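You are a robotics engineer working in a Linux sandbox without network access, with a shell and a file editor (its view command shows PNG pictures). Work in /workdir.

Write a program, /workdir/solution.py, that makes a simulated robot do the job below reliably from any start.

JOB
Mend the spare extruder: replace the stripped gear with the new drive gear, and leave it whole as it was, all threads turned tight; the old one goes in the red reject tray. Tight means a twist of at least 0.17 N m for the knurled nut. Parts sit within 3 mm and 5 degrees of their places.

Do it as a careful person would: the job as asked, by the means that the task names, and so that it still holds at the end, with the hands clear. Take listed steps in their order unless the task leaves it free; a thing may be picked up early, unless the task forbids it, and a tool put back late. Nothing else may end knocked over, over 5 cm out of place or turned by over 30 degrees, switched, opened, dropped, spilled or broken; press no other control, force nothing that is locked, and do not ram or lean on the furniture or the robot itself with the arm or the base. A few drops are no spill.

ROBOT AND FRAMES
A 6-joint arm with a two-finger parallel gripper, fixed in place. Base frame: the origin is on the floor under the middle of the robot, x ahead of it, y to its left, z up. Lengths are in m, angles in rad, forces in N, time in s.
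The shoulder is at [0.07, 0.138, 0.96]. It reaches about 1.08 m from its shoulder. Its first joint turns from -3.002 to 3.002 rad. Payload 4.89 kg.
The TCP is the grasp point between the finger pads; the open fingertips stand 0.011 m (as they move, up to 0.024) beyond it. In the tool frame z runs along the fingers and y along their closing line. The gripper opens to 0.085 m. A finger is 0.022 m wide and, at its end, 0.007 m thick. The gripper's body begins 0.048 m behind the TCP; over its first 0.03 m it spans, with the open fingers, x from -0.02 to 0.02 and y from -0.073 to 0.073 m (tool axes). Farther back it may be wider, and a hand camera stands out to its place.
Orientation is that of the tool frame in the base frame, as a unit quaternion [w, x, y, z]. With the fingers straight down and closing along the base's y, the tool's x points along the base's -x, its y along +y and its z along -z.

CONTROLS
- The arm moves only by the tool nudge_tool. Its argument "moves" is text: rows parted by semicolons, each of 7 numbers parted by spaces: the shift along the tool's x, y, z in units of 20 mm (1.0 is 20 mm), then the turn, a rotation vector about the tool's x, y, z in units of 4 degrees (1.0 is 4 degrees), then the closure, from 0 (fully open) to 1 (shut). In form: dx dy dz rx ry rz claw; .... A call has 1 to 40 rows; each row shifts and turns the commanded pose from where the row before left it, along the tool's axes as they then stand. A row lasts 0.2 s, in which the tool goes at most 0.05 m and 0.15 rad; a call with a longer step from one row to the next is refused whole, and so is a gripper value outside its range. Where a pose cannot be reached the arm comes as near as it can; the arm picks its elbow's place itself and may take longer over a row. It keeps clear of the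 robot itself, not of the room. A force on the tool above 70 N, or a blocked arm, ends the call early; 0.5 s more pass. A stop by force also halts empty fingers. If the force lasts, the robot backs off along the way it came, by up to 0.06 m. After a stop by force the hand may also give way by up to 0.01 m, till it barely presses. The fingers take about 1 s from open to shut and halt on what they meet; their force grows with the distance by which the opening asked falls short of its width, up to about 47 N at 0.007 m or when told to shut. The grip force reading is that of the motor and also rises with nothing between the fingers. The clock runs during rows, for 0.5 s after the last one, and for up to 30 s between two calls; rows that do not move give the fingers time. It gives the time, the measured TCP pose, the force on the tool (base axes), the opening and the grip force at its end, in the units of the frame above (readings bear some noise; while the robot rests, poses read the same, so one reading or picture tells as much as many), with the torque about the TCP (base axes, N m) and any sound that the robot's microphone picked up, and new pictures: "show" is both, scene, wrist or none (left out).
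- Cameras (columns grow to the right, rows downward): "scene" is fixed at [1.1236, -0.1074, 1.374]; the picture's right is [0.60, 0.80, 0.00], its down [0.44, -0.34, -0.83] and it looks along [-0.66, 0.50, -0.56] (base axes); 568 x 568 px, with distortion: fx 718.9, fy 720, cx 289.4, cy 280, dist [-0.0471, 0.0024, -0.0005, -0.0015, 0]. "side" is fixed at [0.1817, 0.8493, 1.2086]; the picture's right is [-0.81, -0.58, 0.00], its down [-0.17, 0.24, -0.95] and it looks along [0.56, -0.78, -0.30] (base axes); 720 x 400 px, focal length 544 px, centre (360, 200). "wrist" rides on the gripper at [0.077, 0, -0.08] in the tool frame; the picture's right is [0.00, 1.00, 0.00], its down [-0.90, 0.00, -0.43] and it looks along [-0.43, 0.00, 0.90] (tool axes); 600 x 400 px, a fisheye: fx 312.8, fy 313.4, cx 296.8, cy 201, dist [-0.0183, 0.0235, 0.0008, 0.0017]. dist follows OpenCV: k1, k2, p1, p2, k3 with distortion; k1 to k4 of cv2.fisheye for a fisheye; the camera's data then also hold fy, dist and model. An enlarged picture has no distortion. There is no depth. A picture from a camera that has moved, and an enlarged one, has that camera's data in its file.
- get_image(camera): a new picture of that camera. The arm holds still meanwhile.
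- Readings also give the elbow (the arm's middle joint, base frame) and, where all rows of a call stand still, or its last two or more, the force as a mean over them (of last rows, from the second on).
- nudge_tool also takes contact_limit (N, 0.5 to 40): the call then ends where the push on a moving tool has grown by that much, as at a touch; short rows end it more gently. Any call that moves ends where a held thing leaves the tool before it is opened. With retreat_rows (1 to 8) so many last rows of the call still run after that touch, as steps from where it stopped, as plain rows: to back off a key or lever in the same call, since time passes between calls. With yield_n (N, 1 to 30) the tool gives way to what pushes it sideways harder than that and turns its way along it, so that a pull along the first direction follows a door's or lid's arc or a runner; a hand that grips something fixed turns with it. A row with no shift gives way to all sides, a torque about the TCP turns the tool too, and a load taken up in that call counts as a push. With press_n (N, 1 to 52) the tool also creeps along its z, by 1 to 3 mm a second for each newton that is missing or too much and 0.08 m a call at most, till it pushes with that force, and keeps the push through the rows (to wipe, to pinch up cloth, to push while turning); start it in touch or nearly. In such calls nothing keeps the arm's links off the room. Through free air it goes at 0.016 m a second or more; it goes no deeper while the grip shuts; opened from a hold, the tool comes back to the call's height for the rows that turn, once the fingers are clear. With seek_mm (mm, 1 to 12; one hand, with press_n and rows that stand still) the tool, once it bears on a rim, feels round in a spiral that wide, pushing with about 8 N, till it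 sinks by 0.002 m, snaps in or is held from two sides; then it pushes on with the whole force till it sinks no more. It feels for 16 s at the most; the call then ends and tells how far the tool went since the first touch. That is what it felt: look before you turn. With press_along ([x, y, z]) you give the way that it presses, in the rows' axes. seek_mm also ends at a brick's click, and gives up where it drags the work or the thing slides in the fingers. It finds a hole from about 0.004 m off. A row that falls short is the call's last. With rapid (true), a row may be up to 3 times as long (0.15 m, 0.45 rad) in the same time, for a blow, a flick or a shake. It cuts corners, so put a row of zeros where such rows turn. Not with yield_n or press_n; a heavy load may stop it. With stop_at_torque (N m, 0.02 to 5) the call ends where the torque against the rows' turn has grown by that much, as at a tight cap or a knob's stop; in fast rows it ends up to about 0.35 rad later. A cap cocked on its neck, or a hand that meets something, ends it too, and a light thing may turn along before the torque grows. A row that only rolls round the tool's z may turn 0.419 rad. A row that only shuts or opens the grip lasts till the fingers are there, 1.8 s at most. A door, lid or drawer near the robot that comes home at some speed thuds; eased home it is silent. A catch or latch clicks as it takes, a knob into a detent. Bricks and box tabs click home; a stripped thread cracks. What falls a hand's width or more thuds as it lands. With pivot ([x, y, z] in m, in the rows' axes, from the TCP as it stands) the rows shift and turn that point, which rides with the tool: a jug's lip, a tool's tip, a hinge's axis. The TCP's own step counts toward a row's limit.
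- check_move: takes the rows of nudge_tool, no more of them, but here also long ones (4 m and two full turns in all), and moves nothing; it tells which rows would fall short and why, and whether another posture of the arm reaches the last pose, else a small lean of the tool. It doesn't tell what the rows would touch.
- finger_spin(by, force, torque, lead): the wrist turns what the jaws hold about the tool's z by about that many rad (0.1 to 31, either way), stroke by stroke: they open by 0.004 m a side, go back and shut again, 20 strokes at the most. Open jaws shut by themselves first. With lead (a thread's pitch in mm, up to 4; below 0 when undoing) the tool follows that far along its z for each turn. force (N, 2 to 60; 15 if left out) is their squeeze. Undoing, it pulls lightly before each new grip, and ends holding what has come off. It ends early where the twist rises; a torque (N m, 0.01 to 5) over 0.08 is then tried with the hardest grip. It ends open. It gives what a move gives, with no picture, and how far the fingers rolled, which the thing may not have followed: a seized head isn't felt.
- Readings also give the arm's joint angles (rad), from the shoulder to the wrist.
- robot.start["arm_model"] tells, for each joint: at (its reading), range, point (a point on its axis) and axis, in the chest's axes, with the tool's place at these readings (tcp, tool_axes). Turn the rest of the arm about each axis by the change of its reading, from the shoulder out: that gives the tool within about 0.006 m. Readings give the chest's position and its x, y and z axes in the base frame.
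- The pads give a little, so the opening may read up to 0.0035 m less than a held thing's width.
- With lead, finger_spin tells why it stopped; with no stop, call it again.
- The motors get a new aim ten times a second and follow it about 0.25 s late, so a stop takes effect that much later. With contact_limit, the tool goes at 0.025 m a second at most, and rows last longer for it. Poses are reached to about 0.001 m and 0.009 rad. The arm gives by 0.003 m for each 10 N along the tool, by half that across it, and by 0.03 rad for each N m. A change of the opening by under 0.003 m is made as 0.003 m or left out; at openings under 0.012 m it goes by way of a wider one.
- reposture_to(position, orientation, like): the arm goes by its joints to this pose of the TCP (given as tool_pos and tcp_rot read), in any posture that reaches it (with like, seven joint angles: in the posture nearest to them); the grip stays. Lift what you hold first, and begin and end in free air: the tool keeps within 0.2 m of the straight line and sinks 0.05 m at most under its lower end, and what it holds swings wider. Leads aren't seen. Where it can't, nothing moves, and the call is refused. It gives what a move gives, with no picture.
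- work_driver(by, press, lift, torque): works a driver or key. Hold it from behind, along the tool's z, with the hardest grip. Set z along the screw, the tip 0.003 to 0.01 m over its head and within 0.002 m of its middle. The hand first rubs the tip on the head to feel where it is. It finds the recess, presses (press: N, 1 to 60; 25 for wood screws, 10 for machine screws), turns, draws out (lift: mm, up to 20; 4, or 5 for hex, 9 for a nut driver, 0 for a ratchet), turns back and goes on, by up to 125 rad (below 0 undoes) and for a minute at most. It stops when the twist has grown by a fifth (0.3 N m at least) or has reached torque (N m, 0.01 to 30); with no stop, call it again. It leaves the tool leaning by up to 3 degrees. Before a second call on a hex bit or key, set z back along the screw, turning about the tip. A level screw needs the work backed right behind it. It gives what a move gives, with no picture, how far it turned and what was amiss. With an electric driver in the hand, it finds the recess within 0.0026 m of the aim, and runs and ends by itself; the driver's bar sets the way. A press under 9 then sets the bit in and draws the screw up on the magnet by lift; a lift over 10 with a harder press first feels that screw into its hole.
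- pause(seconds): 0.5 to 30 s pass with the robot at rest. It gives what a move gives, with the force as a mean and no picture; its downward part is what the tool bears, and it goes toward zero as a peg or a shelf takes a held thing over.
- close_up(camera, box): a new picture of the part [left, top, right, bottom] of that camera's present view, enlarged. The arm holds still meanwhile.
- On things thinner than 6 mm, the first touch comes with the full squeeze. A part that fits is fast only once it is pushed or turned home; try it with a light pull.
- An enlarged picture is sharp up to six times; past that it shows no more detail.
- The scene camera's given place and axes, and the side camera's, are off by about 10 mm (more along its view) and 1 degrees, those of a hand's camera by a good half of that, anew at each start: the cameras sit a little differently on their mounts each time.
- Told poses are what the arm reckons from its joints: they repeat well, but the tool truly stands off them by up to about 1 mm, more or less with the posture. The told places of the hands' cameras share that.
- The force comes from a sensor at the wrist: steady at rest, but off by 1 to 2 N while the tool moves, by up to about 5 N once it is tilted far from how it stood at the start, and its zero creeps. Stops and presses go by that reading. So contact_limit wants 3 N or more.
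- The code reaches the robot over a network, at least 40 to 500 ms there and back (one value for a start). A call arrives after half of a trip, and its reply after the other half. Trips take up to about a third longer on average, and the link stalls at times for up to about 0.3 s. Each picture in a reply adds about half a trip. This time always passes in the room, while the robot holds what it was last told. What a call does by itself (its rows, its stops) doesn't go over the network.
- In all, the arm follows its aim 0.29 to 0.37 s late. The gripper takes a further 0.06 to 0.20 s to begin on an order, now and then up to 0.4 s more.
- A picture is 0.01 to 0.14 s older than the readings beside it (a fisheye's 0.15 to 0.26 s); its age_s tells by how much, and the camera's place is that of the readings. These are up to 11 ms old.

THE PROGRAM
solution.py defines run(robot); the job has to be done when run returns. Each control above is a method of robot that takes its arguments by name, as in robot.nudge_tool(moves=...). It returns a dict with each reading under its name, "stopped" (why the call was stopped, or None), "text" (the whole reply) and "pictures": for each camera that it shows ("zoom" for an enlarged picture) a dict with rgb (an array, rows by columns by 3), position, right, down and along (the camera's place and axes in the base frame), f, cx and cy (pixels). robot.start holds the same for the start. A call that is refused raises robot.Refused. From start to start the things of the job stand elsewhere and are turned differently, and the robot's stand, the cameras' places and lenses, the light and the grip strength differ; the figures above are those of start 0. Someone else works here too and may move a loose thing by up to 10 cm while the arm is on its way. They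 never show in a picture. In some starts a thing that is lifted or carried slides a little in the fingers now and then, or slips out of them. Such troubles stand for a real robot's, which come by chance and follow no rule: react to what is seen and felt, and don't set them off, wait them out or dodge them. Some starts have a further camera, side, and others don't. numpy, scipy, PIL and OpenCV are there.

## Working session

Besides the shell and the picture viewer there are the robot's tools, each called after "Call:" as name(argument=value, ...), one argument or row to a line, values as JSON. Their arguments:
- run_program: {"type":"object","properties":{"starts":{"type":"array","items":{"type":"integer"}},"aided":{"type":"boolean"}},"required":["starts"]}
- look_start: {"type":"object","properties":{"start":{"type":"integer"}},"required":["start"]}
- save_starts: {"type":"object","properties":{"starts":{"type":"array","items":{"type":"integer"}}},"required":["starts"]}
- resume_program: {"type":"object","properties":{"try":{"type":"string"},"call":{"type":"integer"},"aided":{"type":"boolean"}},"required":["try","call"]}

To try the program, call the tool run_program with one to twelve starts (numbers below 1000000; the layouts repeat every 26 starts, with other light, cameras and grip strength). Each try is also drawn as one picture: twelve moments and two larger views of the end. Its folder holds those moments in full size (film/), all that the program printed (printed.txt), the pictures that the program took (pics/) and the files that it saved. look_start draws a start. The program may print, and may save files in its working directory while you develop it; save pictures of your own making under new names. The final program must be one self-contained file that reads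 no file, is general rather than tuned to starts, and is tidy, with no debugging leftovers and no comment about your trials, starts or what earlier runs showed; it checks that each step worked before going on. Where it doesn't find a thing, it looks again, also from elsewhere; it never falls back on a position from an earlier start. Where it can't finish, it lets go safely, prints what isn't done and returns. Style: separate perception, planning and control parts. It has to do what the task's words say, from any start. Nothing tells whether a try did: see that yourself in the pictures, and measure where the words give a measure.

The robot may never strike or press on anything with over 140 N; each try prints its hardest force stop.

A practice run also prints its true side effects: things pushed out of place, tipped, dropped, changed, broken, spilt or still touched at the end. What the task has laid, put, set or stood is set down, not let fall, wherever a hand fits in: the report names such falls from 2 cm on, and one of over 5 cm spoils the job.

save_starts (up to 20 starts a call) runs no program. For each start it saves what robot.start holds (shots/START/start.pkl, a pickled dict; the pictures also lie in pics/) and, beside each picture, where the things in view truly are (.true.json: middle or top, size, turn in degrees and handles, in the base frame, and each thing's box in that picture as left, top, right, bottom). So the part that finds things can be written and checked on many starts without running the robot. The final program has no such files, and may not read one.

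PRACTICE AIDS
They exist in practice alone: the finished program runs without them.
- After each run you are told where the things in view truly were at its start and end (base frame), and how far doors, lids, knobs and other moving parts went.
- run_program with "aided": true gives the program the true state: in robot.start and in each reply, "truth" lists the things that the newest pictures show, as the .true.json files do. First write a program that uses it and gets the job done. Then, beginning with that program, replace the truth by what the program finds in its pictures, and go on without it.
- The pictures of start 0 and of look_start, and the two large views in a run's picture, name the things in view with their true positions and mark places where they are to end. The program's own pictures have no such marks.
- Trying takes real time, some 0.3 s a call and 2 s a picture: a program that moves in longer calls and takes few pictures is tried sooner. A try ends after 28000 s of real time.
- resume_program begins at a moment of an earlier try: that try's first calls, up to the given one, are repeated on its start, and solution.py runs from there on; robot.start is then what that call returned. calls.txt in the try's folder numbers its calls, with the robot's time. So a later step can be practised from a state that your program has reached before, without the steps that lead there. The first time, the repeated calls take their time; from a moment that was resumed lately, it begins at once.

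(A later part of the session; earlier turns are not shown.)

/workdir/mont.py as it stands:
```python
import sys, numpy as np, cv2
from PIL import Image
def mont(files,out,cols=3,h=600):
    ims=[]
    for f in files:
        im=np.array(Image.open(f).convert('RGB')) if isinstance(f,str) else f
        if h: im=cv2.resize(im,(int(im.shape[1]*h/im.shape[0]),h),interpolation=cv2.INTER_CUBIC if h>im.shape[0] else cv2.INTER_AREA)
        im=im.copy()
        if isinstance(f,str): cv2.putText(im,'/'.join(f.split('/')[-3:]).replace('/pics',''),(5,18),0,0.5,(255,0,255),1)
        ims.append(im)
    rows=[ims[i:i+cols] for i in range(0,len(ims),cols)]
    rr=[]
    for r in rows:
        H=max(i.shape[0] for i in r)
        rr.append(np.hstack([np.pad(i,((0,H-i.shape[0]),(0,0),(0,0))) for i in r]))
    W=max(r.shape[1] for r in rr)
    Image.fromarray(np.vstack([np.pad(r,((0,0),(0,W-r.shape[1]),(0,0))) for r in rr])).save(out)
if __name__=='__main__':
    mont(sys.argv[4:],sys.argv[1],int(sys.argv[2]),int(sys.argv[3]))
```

View /workdir/v/a.png

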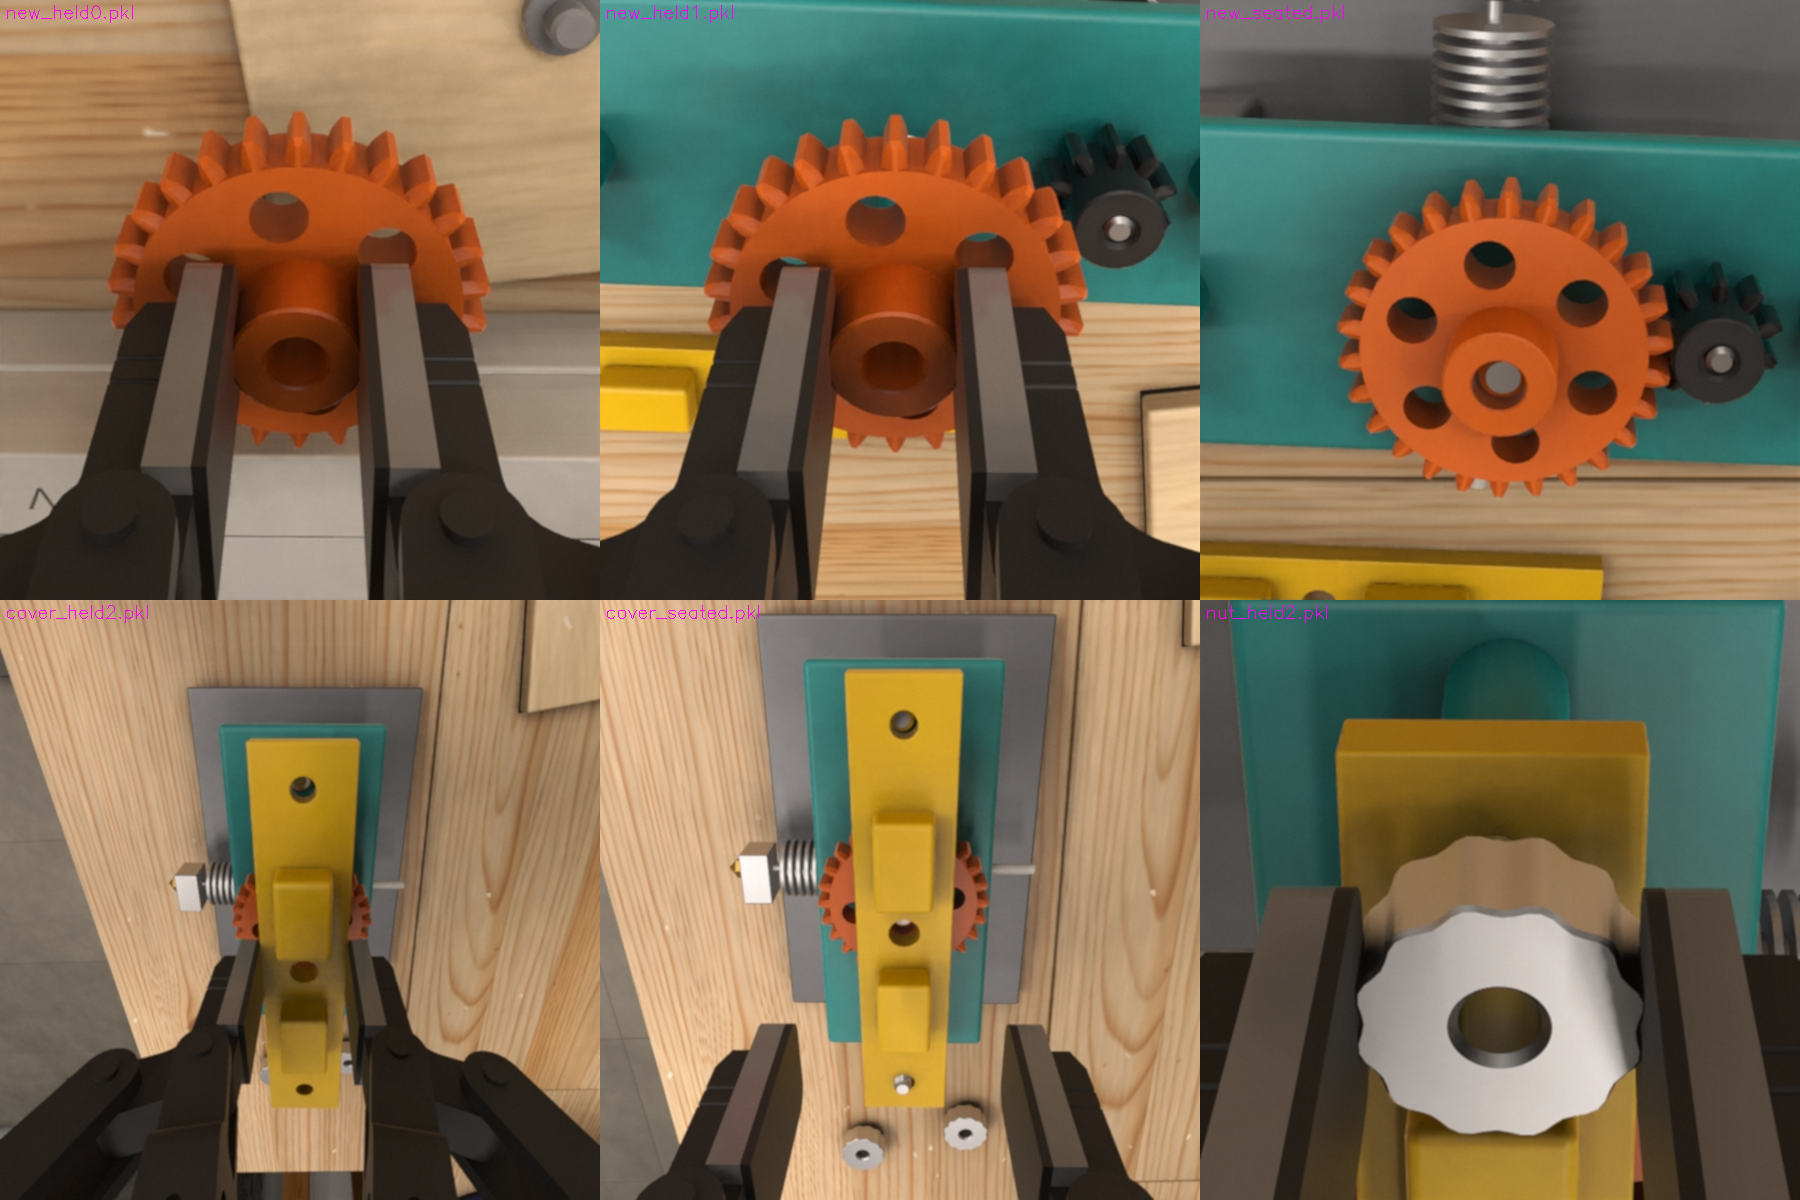

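```bash
cd /workdir && ls -la && cat eng0.py && cat t1.py
```

```text
total 88
drwxr-xr-x  9 agent agent 4096 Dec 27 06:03 .
drwxr-xr-x 22 root  root  4096 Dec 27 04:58 ..
drwxr-xr-x  2 agent agent 4096 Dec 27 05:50 __pycache__
-rw-r--r--  1 agent agent 1893 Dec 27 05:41 asm.py
-rw-r--r--  1 agent agent  768 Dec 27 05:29 c.py
-rw-r--r--  1 agent agent 3576 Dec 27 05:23 devlib.py
-rw-r--r--  1 agent agent 3082 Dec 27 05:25 disasm.py
-rw-r--r--  1 agent agent 2850 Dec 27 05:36 disasm2.py
-rw-r--r--  1 agent agent 6873 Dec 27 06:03 eng0.py
-rw-r--r--  1 agent agent 5163 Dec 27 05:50 hand0.py
-rw-r--r--  1 agent agent  925 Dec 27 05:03 mont.py
drwxr-xr-x  2 agent agent 4096 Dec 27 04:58 pics
-rw-r--r--  1 agent agent  301 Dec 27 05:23 pk.py
drwxr-xr-x 24 agent agent 4096 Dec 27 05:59 runs
drwxr-xr-x 28 agent agent 4096 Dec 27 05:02 shots
-rw-r--r--  1 agent agent  514 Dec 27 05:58 solution.py
drwxr-xr-x  2 agent agent 4096 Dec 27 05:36 src
drwxr-xr-x  3 agent agent 4096 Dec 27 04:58 start0
-rw-r--r--  1 agent agent  898 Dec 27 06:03 t1.py
drwxr-xr-x  2 agent agent 4096 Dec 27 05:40 v
import numpy as np, cv2, pickle
from dataclasses import dataclass
from scipy.spatial.transform import Rotation
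MM=1e-3; DEG=np.pi/180; UP=np.array([0,0,1.])
def rot(v): return Rotation.from_rotvec(np.array(v,float)).as_matrix()
def rotvec(R): return Rotation.from_matrix(R).as_rotvec()
def unit(v): return v/np.maximum(np.linalg.norm(v,axis=-1,keepdims=True),1e-12)
@dataclass(frozen=True)
class Pose:
    R: np.ndarray
    p: np.ndarray
    def __matmul__(s,o): return Pose(s.R@o.R,s.R@o.p+s.p)
    def __call__(s,x): return np.asarray(x)@s.R.T+s.p
    @property
    def inv(s): return Pose(s.R.T,-s.R.T@s.p)
    @property
    def yaw(s): return np.arctan2(s.R[1,0],s.R[0,0])
def level(p,yaw=0): return Pose(rot(UP*yaw),np.array(p,float))
def circle(r,x=0,y=0,n=None):
    n=n or int(np.clip(r*5,20,60)); a=np.arange(n)*2*np.pi/n
    return np.c_[x+r*np.cos(a),y+r*np.sin(a)]
def oblong(l,w,x=0,y=0): return np.array([[1,1],[-1,1],[-1,-1],[1,-1]])*[l/2,w/2]+[x,y]
class Model:
    def __init__(s): s.rows=[]; s.solids=[]; s.names=[]
    def _edge(s,a,b,n1,n2,smooth,name,gap):
        n=max(1,int(np.linalg.norm(b-a)/gap))
        for t in (np.arange(n)+.5)/n: s.rows.append([(a+t*(b-a))*MM,unit(b-a),n1,n2,[smooth]*3]); s.names.append(name)
    def rim(s,outline,z,cap,side=1,name='',gap=2.5):
        for a,b in zip(outline,np.roll(outline,-1,0)):
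            n=unit(np.array([b[1]-a[1],a[0]-b[0],0]))
            s._edge(np.r_[a,z],np.r_[b,z],UP*cap,n*side if side else UP*cap,0,name,gap)
        return s
    def solid(s,outline,z0,z1):
        o=outline[::max(1,len(outline)//12)]; d=np.roll(o,-1,0)-o
        n=np.vstack([unit(np.c_[d[:,1],-d[:,0],0*d[:,0]]),UP,-UP]); off=np.r_[(n[:-2,:2]*o).sum(1),z1,-z0]
        s.solids.append((n,(off-0.4)*MM)); return s
    def prism(s,outline,z0,z1,name='',bottom=True,gap=2.5):
        s.rim(outline,z1,1,name=name+'.top',gap=gap)
        if bottom: s.rim(outline,z0,-1,name=name+'.bot',gap=gap)
        d=np.roll(outline,-1,0)-outline; n=unit(np.c_[d[:,1],-d[:,0],0*d[:,0]])
        for a,n1,n2 in zip(outline,n,np.roll(n,1,0)): s._edge(np.r_[a,z0],np.r_[a,z1],n1,n2,len(outline)>4,name+'.side',gap)
        return s.solid(outline,z0,z1)
    def done(s):
        s.X,s.T,s.N1,s.N2,sm=np.array(s.rows,float).transpose(1,0,2); s.smooth=sm[:,0]>0; s.names=np.array(s.names); return s
def hidden(X,eye,solids):
    out=np.zeros(len(X),bool); D=eye-X
    for n,off in solids:
        a=off-X@n.T; b=D@n.T
        with np.errstate(divide='ignore',invalid='ignore'): t=a/b
        lo=np.where(b<0,t,0).max(1); hi=np.where(b>0,t,1).min(1)
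        out|=np.maximum(lo,0)<np.minimum(hi,1)
    return out
def fingers(width):
    m=Model(); w=width/MM/2; tip=np.interp(width/MM,[0,17,25,42,55,68,85],[24.2,24.6,24.2,22.3,20.1,16.8,11.2])
    for s in(1,-1):
        m.solid(oblong(24,9.5,0,s*(w+4)),tip-40,tip+1); m.solid(oblong(24,14,0,s*(w+12)),tip-70,tip-12)
    return m.solids
class View:
    def __init__(s,pic,tool=None,width=0.085):
        s.rgb=pic['rgb']; s.told=Pose(np.array([pic['right'],pic['down'],pic['along']]).T,np.array(pic['position'])); s.pose=s.told
        s.f=pic['f']; s.c=np.array([pic['cx'],pic['cy']]); s.tool=tool; s.fingers=fingers(width)
        lab=cv2.cvtColor(s.rgb.astype(np.float32)/255,cv2.COLOR_RGB2Lab); s.lab=lab
        s.blur={k:cv2.GaussianBlur(lab,(0,0),k) for k in(1,2,4)}
    def project(s,X):
        c=s.pose.inv(X); return c[...,:2]/c[...,2:]*s.f+s.c
    def ray(s,uv): return unit(np.concatenate([(uv-s.c)/s.f,np.ones(uv.shape[:-1]+(1,))],-1)@s.pose.R.T)
def load(f):
    d=pickle.load(open(f,'rb')); w,x,y,z=d['tool']['tcp_rot']
    v=View(d['pic'],Pose(Rotation.from_quat([x,y,z,w]).as_matrix(),np.array(d['tool']['tool_pos'])),d['tool']['gripper_width']); v.truth=d.get('truth'); v.name=f; return v
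def visible(m,pose,v):
    eye=pose.inv(v.pose.p); D=unit(eye-m.X); a=(D*m.N1).sum(1); b=(D*m.N2).sum(1)
    i=np.flatnonzero(np.where(m.smooth,a*b<0,np.maximum(a,b)>0.05))
    X=pose(m.X[i]); uv=v.project(X)
    ok=(uv>4).all(1)&(uv<np.array(v.rgb.shape[1::-1])-5).all(1)&~hidden(m.X[i],eye,m.solids)&~hidden(v.tool.inv(X),v.tool.inv(v.pose.p),v.fingers)
    return i[ok]
def measure(m,pose,v,i,reach):
    X=pose(m.X[i]); T=m.T[i]@pose.R.T; uv=v.project(X); t=unit(v.project(X+T*1e-4)-uv); n=t[:,::-1]*[1,-1]
    px=reach*v.f/np.linalg.norm(pose.p-v.pose.p); step=max(px/8,0.5); k=np.arange(-10,11)*step
    img=v.blur[1 if step<1.5 else 2 if step<3 else 4]
    g=(uv[:,None]+k[:,None]*n[:,None]).astype(np.float32)
    prof=cv2.remap(img,g[...,0],g[...,1],cv2.INTER_LINEAR,borderMode=cv2.BORDER_REPLICATE)
    grad=np.linalg.norm(prof[:,2:]-prof[:,:-2],axis=2)/(2*step)*max(1,step)
    peak=(grad[:,1:-1]>=grad[:,2:])&(grad[:,1:-1]>=grad[:,:-2])
    score=np.sqrt(grad[:,1:-1])*np.exp(-0.5*(np.arange(-8,9)/6)**2)*peak
    j=score.argmax(1); r=np.arange(len(j)); a,b,c=grad[r,j],grad[r,j+1],grad[r,j+2]
    off=(j-8+np.clip(0.5*(a-c)/np.minimum(a-2*b+c,-1e-6),-1,1))*step
    hit=uv+off[:,None]*n
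    N=unit(np.cross(v.ray(hit),v.ray(hit+t)))
    return X,N,((X-v.pose.p)*N).sum(1),b*peak[r,j+1],hit
def fit(m,pose,views,reaches=(3,2,1.2,.8,.6,.6),stiff=None,mount=None):
    for reach in reaches:
        rows=[]
        for v in views:
            i=visible(m,pose,v)
            if len(i)==0: continue
            X,N,r,g,_=measure(m,pose,v,i,reach*MM)
            J=np.c_[np.cross(X-pose.p,N),N]
            if mount is not None: J=np.c_[J,-np.cross(X-v.pose.p,N)@v.pose.R,-N@v.pose.R]
            rows.append((J,r,np.minimum(g/3,1)))
        J,r,w=[np.concatenate(c) for c in zip(*rows)]
        k=np.r_[stiff if stiff is not None else [1e-5]*3+[1e-2]*3]
        if mount is not None: k=np.r_[k,[1e-4]*3,[1e-2]*3]
        d=np.zeros(J.shape[1])
        for _ in range(5):
            W=w/(1+((r+J@d)/(0.3*reach*MM))**2)**2
            d=-np.linalg.solve(J.T@(J*W[:,None])+np.diag(k),J.T@(W*r))
        pose=Pose(rot(d[:3])@pose.R,pose.p+d[3:6])
        if mount is not None:
            mount=mount@Pose(rot(d[6:9]),d[9:])
            for v in views: v.pose=v.told@mount
    e=r+J@d
    return pose,mount,float(np.mean(w*np.exp(-0.5*(e/(0.3*MM))**2)))
def draw(m,pose,v,reach=0.8,im=None):
    im=np.ascontiguousarray(v.rgb).copy() if im is None else im; i=visible(m,pose,v)
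    X,N,r,g,hit=measure(m,pose,v,i,reach*MM)
    for u,rr,gg in zip(v.project(X),r,g): cv2.circle(im,tuple(np.round(u*16).astype(int)),16,(0,255,0) if abs(rr)<0.3*MM and gg>1.5 else (255,0,255),-1,cv2.LINE_AA,4)
    return im
def report(m,pose,views,reach=1.0):
    """median outward offset (mm) of the image edges per group"""
    out={}
    for v in views:
        i=visible(m,pose,v); X,N,r,g,hit=measure(m,pose,v,i,reach*MM)
        n1=m.N1[i]@pose.R.T; n2=m.N2[i]@pose.R.T
        for k in range(len(i)): out.setdefault(m.names[i[k]],[]).append((r[k],N[k]@n1[k],N[k]@n2[k],g[k]))
    return out
from eng0 import *
from mont import mont
R='runs/014_start9/'
def frame(d):
    m=Model()
    m.prism(oblong(d['pl'],d['pw']),-d['pt'],0,'plate',gap=4)
    m.prism(oblong(d['bl'],d['bw']),-60,-60+d['bt'],'base',gap=4)
    for s in(1,-1):
        m.prism(circle(d['pr'],60*s),0,22,'post',bottom=False); m.rim(circle(d['sr'],60*s),37,1,0,name='stud'); m.solid(circle(3,60*s),22,37)
    m.rim(circle(d['wr']),0.1,1,0,name='washer'); m.rim(circle(d['tr']),d['tz'],1,0,name='tip'); m.solid(circle(4),0,26)
    return m.done()
d=dict(pl=150,pw=62,pt=6,bl=170,bw=100,bt=4,pr=7,sr=2,wr=7,tr=3,tz=26.5)
V=[load(R+f'bare{i}.pkl') for i in range(4)]
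m=frame(d); P=level([0.7433,0.2111,0.880],-47*DEG); I=Pose(np.eye(3),np.zeros(3))
P,M,s=fit(m,P,V,(8,8,6,5,4,3,2,2,1,1,1),stiff=[1e3,1e3,1e-5,1e-2,1e-2,1e4],mount=I)
print(P.p,P.yaw/DEG,rotvec(M.R)/DEG,M.p/MM,s)
mont([draw(m,P,v) for v in V],'v/a.png',2,800)
```

```bash
cd /workdir && cat hand0.py && cat disasm2.py && cat asm.py
```

```text
import re, pickle
from dataclasses import dataclass, field, replace
import numpy as np
from scipy.spatial.transform import Rotation
DEG=np.pi/180
UP=np.array([0,0,1.])
class Trouble(Exception): pass
class Dropped(Trouble): pass
def rot(v): return Rotation.from_rotvec(np.array(v,float)).as_matrix()
def rotvec(R): return Rotation.from_matrix(R).as_rotvec()
FLIP=np.diag([-1.,1,-1])
@dataclass(frozen=True)
class ToolPose:
    p: np.ndarray
    yaw: float
    lean: np.ndarray = field(default_factory=lambda: np.zeros(3))
    @property
    def R(self): return rot(self.lean)@rot(UP*self.yaw)@FLIP
    @staticmethod
    def of(p,R,near_yaw):
        axis=np.cross(-UP,R[:,2]); s=np.linalg.norm(axis)
        lean=axis*np.arctan2(s,-R[2,2])/max(s,1e-12)
        flat=rot(lean).T@R@FLIP
        yaw=np.arctan2(flat[1,0],flat[0,0])
        return ToolPose(np.array(p,float),near_yaw+(yaw-near_yaw+np.pi)%(2*np.pi)-np.pi,lean)
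    def moved(self,shift=0,turn=0): return ToolPose(self.p+shift,self.yaw+turn,self.lean)
    def blend(self,o,t): return ToolPose(self.p+t*(o.p-self.p),self.yaw+t*(o.yaw-self.yaw),self.lean+t*(o.lean-self.lean))
def T(p,deg,lean=(0,0,0)): return ToolPose(np.array(p,float),deg*DEG,np.array(lean,float))
class Hand:
    def __init__(s,robot):
        s.robot=robot; s.reading=robot.start; s.claw=0.; s.rows=[]; s.aim=s.pose
    @property
    def pose(s):
        w,x,y,z=s.reading['tcp_rot']; j=s.reading['joint angles']
        return ToolPose.of(s.reading['tool_pos'],Rotation.from_quat([x,y,z,w]).as_matrix(),j[0]-j[-1])
    @property
    def force(s): return np.array(s.reading.get('mean force',s.reading['ft_force']))
    @property
    def width(s): return s.reading['gripper_width']
    def _row(s,b):
        a=s.aim; s.rows.append((a,b,[*(a.R.T@(b.p-a.p)/0.02),*(rotvec(a.R.T@b.R)/(4*DEG)),s.claw])); s.aim=b
    def to(s,goal,step=0.03,turn=None):
        a=s.aim; d=np.linalg.norm(goal.p-a.p); tilt=np.linalg.norm(goal.lean-a.lean)
        turn=turn or (0.41 if d<1e-9 and tilt<1e-9 and not a.lean.any() else 0.14)
        n=int(np.ceil(max(d/step,(abs(goal.yaw-a.yaw)+tilt)/turn,1e-6)))
        for i in range(1,n+1): s._row(a.blend(goal,i/n))
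        return s
    def by(s,shift=0,roll=0,**k): return s.to(s.aim.moved(np.array(shift,float),roll),**k)
    def grip(s,claw): s.claw=claw; s._row(s.aim); return s
    def wait(s,n=1):
        for _ in range(n): s._row(s.aim)
        return s
    def run(s,tag=None,**opt):
        rows,s.rows=s.rows,[]
        for i in range(0,len(rows),40):
            part=rows[i:i+40]
            s.reading=s.robot.nudge_tool(moves='; '.join(' '.join('%.5f'%v for v in r[2]) for r in part),**opt)
            why=s.reading['stopped']
            if tag is not None or why:
                o=s.reading; P=s.pose
                print(tag,'t',o['time_s'],'p',o['tool_pos'],'e',np.round((P.p-s.aim.p)*1e3,1),'yaw %.1f'%(P.yaw/DEG),'eyaw %.1f'%((P.yaw-s.aim.yaw)/DEG),'lean',np.round(P.lean[:2],3),'F',s.force,'T',o['torque'],'w',s.width,o['finger_force'],why or '',[l for l in o['text'].split('\n') if 'sound' in l or 'heard' in l] or '')
            if why:
                if 'on the row' in why:
                    a,b,_=part[int(re.search(r'row (\d+)',why).group(1))-1]; d=b.p-a.p
                    s.aim=a.blend(b,(s.pose.p-a.p)@d/max(d@d,1e-12))
                else: s.aim=s.pose
                if 'left the tool' in why: raise Dropped(why)
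                if not opt.keys()&{'contact_limit','stop_at_torque'}: raise Trouble(why)
                return True
        return False
    def settle(s,goal,tag=None):
        s.to(goal).wait().run(tag)
        for i in range(3):
            e=goal.p-s.pose.p
            if np.abs(e).max()>0.008 or abs(goal.yaw-s.pose.yaw)>0.05: raise Trouble('not arrived %s'%e)
            if np.abs(e).max()<0.0004: break
            if np.abs(e).max()>0.0015: s.aim=s.aim.moved(-(s.aim.p-s.pose.p)); s.to(goal).wait().run(tag)
            else: s.by(e*0.6).wait().run(tag)
CAM_P=np.array([0.077,0,-0.0803]); CAM_R=np.array([[0,1,0],[-0.9026,0,-0.4305],[-0.4305,0,0.9026]]).T
def zoom(h,c,rad,tag=None):
    P=h.pose; cp=P.p+P.R@CAM_P; cR=P.R@CAM_R
    v=cR.T@(np.array(c)-cp); r=np.hypot(v[0],v[1]); th=np.arctan2(r,v[2])
    u=np.array([296.8,201])+313*th*v[:2]/max(r,1e-9); k=max(50,313*np.arctan(rad/np.linalg.norm(v)))
    k=min(k,199); u=np.clip(u,[k,k],[600-k,400-k])
    z=h.robot.close_up(camera='wrist',box=[int(u[0]-k),int(u[1]-k),int(u[0]+k),int(u[1]+k)])
    if tag: pickle.dump(dict(pic=z['pictures']['zoom'],tool={k:h.reading[k] for k in('tool_pos','tcp_rot','gripper_width','joint angles')},truth=z.get('truth')),open(tag+'.pkl','wb'))
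    return z
def shot(h,tag,cam='wrist'):
    o=h.robot.get_image(camera=cam); pickle.dump(dict(pic=o['pictures'][cam],tool={k:h.reading[k] for k in('tool_pos','tcp_rot','gripper_width','joint angles')},truth=o.get('truth')),open(tag+'.pkl','wb')); return o
def tru(o,names=('knurled nut','gear cover','spare extruder','stripped gear','new drive gear','motor pinion')):
    for t in o.get('truth',[]):
        if t['name'] in names: print('   ',t['name'],t['centre'],t['yaw'],t['tilt'],t['foot_top_z'])
import sys; sys.path.insert(0,'/workdir')
from hand0 import *
Y=-47
def unscrew(h,n,ztcp):
    h.claw=0.6
    h.to(T(n+[0,0,0.06],Y)).run()
    h.settle(T([*n[:2],ztcp],Y),'at')
    h.grip(0.8).run('grip')
    for k in range(16):
        p0=h.pose.p
        h.by(0,np.pi).by(UP*0.0005).wait(2).run('turn%d'%k)
        z=h.pose.p[2]; e=(h.pose.p-p0)*[1,1,0]
        if k>=10:
            h.by(UP*0.0025).wait(3).run('pull')
            if h.pose.p[2]-z>0.0014: break
            h.by(-UP*0.0025)
        h.grip(0.62).by(UP*0.005).by(0,-np.pi).by(-UP*0.005+0.4*e).grip(0.8).run('grip')
    h.by(UP*0.015).run('lift',contact_limit=5)
def setdown(h,P,z,claw,yaw):
    h.to(ToolPose(np.array([*h.aim.p[:2],0.97]),h.aim.yaw)).to(T([*P,0.97],yaw)).to(T([*P,z+0.006],yaw)).wait().run('over')
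    h.to(T([*P,z-0.006],yaw),step=0.001).run('down',contact_limit=4)
    h.grip(claw).by(UP*0.03).wait(2).run('up')
def run(robot):
    h=Hand(robot)
    Tr=robot.start['truth']
    n=[np.array(t['centre']) for t in Tr if t['name']=='knurled nut']
    c=(n[0]+n[1])/2; c[2]=0.909
    h.to(T(c+[0,0,0.2],Y)).run()
    for k,P in enumerate([(0.85,0.06),(0.88,0.11)]):
        unscrew(h,n[1-k],0.9395)
        zoom(h,h.aim.p-[0,0,0.027],0.025,'nut_held%d'%k)
        setdown(h,P,0.82+0.0065+0.0242,0.5,45)
        zoom(h,[*P,0.827],0.025,'nut_table%d'%k)
        h.to(T([*P,0.97],45)).run()
    h.to(T(c+[0,0,0.08],Y)).wait(2).run(); zoom(h,c,0.085,'cover0')
    h.settle(T([*c[:2],0.903+0.0238],Y),'at')
    h.grip(1).wait().run('grip')
    zoom(h,c,0.085,'cover_held0')
    h.by(UP*0.025).run('lift',contact_limit=5)
    zoom(h,c+[0,0,0.025],0.085,'cover_held1')
    setdown(h,(0.85,0.25),0.821+0.0238,0.5,Y)
    zoom(h,[0.85,0.25,0.827],0.085,'cover_table0')
    h.claw=0; h.to(T([0.85,0.25,0.97],Y)).run()
    c[2]=0.889
    def views(c,H,name):
        for i,(th,off) in enumerate([(Y,0),(Y+90,0),(Y+180,0),(Y+90,0.05)]):
            h.to(T(c+[off*np.cos(np.radians(th)),off*np.sin(np.radians(th)),H],th)).wait(2).run(); zoom(h,c,0.085,name+'%d'%i); zoom(h,c,0.05,name+'z%d'%i)
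    views(c,0.07,'open')
    h.claw=0.6; h.to(T(c+[0,0,0.07],Y+90)).run()
    h.settle(T([*c[:2],0.891+0.0246],Y+90),'at')
    h.grip(1).wait().run('grip')
    h.by(UP*0.035).run('lift',contact_limit=5)
    zoom(h,h.aim.p-[0,0,0.025],0.04,'old_held0')
    setdown(h,(0.569,0.322),0.824+0.011+0.0246,0.6,Y+90)
    h.claw=0; h.to(T([0.569,0.322,0.97],Y+90)).wait(2).run()
    zoom(h,[0.569,0.322,0.83],0.085,'tray0')
    c[2]=0.88
    views(c,0.08,'bare')
    g=np.array([0.813,0.406,0.838])
    h.to(T([*h.aim.p[:2],0.97],45)).to(T([*g[:2],0.97],45))
    for i,(th,H,off) in enumerate([(0,0.07,0),(90,0.07,0),(45,0.07,0.03)]):
        h.to(T(g+[off*np.cos(np.radians(th)),off*np.sin(np.radians(th)),H],th)).wait(2).run(); zoom(h,g,0.04,'new%d'%i)
    h.to(T([*g[:2],0.9],45)).run('end')
import sys; sys.path.insert(0,'/workdir')
from hand0 import *
Y=-47
def up(h): h.to(ToolPose(np.array([*h.aim.p[:2],0.975]),h.aim.yaw))
def run(robot):
    h=Hand(robot)
    n=[np.array([0.7027,0.2553,0]),np.array([0.7839,0.1669,0])]; c=(n[0]+n[1])/2
    g=np.array([0.813,0.406,0.829])
    h.grip(0.6).run()
    h.settle(T(g+UP*(0.0105+0.0246),45),'at'); h.grip(1).wait().run('grip')
    h.by(UP*0.03).wait().run('lift'); zoom(h,h.aim.p-UP*0.025,0.04,'new_held0')
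    up(h); h.to(T(c+UP*0.975,45)).run(); h.settle(T(c+UP*(0.910+0.0351)+[0.001,0,0],45),'over')
    zoom(h,h.aim.p-UP*0.025,0.04,'new_held1')
    h.to(T([*h.aim.p[:2],0.877+0.0351],45),step=0.002).run('down',contact_limit=6)
    tru(shot(h,'new_in'))
    h.grip(0.6).by(UP*0.06).wait(2).run('up'); tru(zoom(h,c+UP*0.889,0.05,'new_seated'))
    h.claw=0.5; up(h); h.to(T([0.85,0.25,0.975],Y)).run(); h.settle(T([0.85,0.2502,0.8451],Y),'at'); h.grip(1).wait().run('grip')
    up(h); h.to(T(c+UP*0.975,Y)).run(); h.settle(T(c+UP*0.945+[0.001,0,0],Y),'over'); zoom(h,c+UP*0.925,0.085,'cover_held2')
    h.to(T([*h.aim.p[:2],0.923],Y),step=0.002).run('down',contact_limit=6)
    h.grip(0.5).by(UP*0.06).wait(2).run('up'); tru(zoom(h,c+UP*0.909,0.085,'cover_seated'))
    h.to(T([0.8494,0.061,0.975],45)).run(); h.settle(T([0.8494,0.061,0.8508],45),'at'); h.grip(0.8).run('grip')
    up(h); h.to(T(n[1]+UP*0.975,Y+180)).run(); h.settle(T(n[1]+UP*0.951,Y+180),'over'); zoom(h,h.aim.p-UP*0.027,0.025,'nut_held2')
    h.by(-UP*0.008,step=0.001).run('down',contact_limit=4)
    h.by(-UP*0.001)
    for k in range(20):
        stop=h.by(-UP*0.0005).by(0,-np.pi,turn=0.3).wait(2).run('turn%d'%k,stop_at_torque=0.08)
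        if stop: break
        z=h.pose.p[2]
        h.grip(0.62).to(T([*h.aim.p[:2],z+0.005],Y)).by(0,np.pi).by(-UP*0.005).grip(0.8).run('grip')
    tru(zoom(h,h.aim.p-UP*0.027,0.025,'nut_tight'))
    h.wait(3).run('rest')
```

```bash
cd /workdir && sed -i 's/b\*peak\[r,j+1\]/b*peak[r,j]/' eng0.py && time python3 t1.py; ls src; cat mont.py pk.py
```

```text
[0.74280593 0.21100102 0.87999999] -47.363527278181905 [-4.10885223 -0.8512921  -0.20475652] [  2.89594272 -16.42045551   1.45095608] 0.3672313945520307
import sys, numpy as np, cv2
from PIL import Image
def mont(files,out,cols=3,h=600):
    ims=[]
    for f in files:
        im=np.array(Image.open(f).convert('RGB')) if isinstance(f,str) else f
        if h: im=cv2.resize(im,(int(im.shape[1]*h/im.shape[0]),h),interpolation=cv2.INTER_CUBIC if h>im.shape[0] else cv2.INTER_AREA)
        im=im.copy()
        if isinstance(f,str): cv2.putText(im,'/'.join(f.split('/')[-3:]).replace('/pics',''),(5,18),0,0.5,(255,0,255),1)
        ims.append(im)
    rows=[ims[i:i+cols] for i in range(0,len(ims),cols)]
    rr=[]
    for r in rows:
        H=max(i.shape[0] for i in r)
        rr.append(np.hstack([np.pad(i,((0,H-i.shape[0]),(0,0),(0,0))) for i in r]))
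    W=max(r.shape[1] for r in rr)
    Image.fromarray(np.vstack([np.pad(r,((0,0),(0,W-r.shape[1]),(0,0))) for r in rr])).save(out)
if __name__=='__main__':
    mont(sys.argv[4:],sys.argv[1],int(sys.argv[2]),int(sys.argv[3]))
import sys,pickle
from mont import mont
import cv2, numpy as np
ims=[]
for f in sys.argv[4:]:
    d=pickle.load(open(f,'rb')); im=np.ascontiguousarray(d['pic']['rgb']); cv2.putText(im,f.split('/')[-1],(5,18),0,0.6,(255,0,255),1); ims.append(im)
mont(ims,sys.argv[1],int(sys.argv[2]),int(sys.argv[3]))
real	0m2.126s
user	0m2.157s
sys	0m0.161s
```

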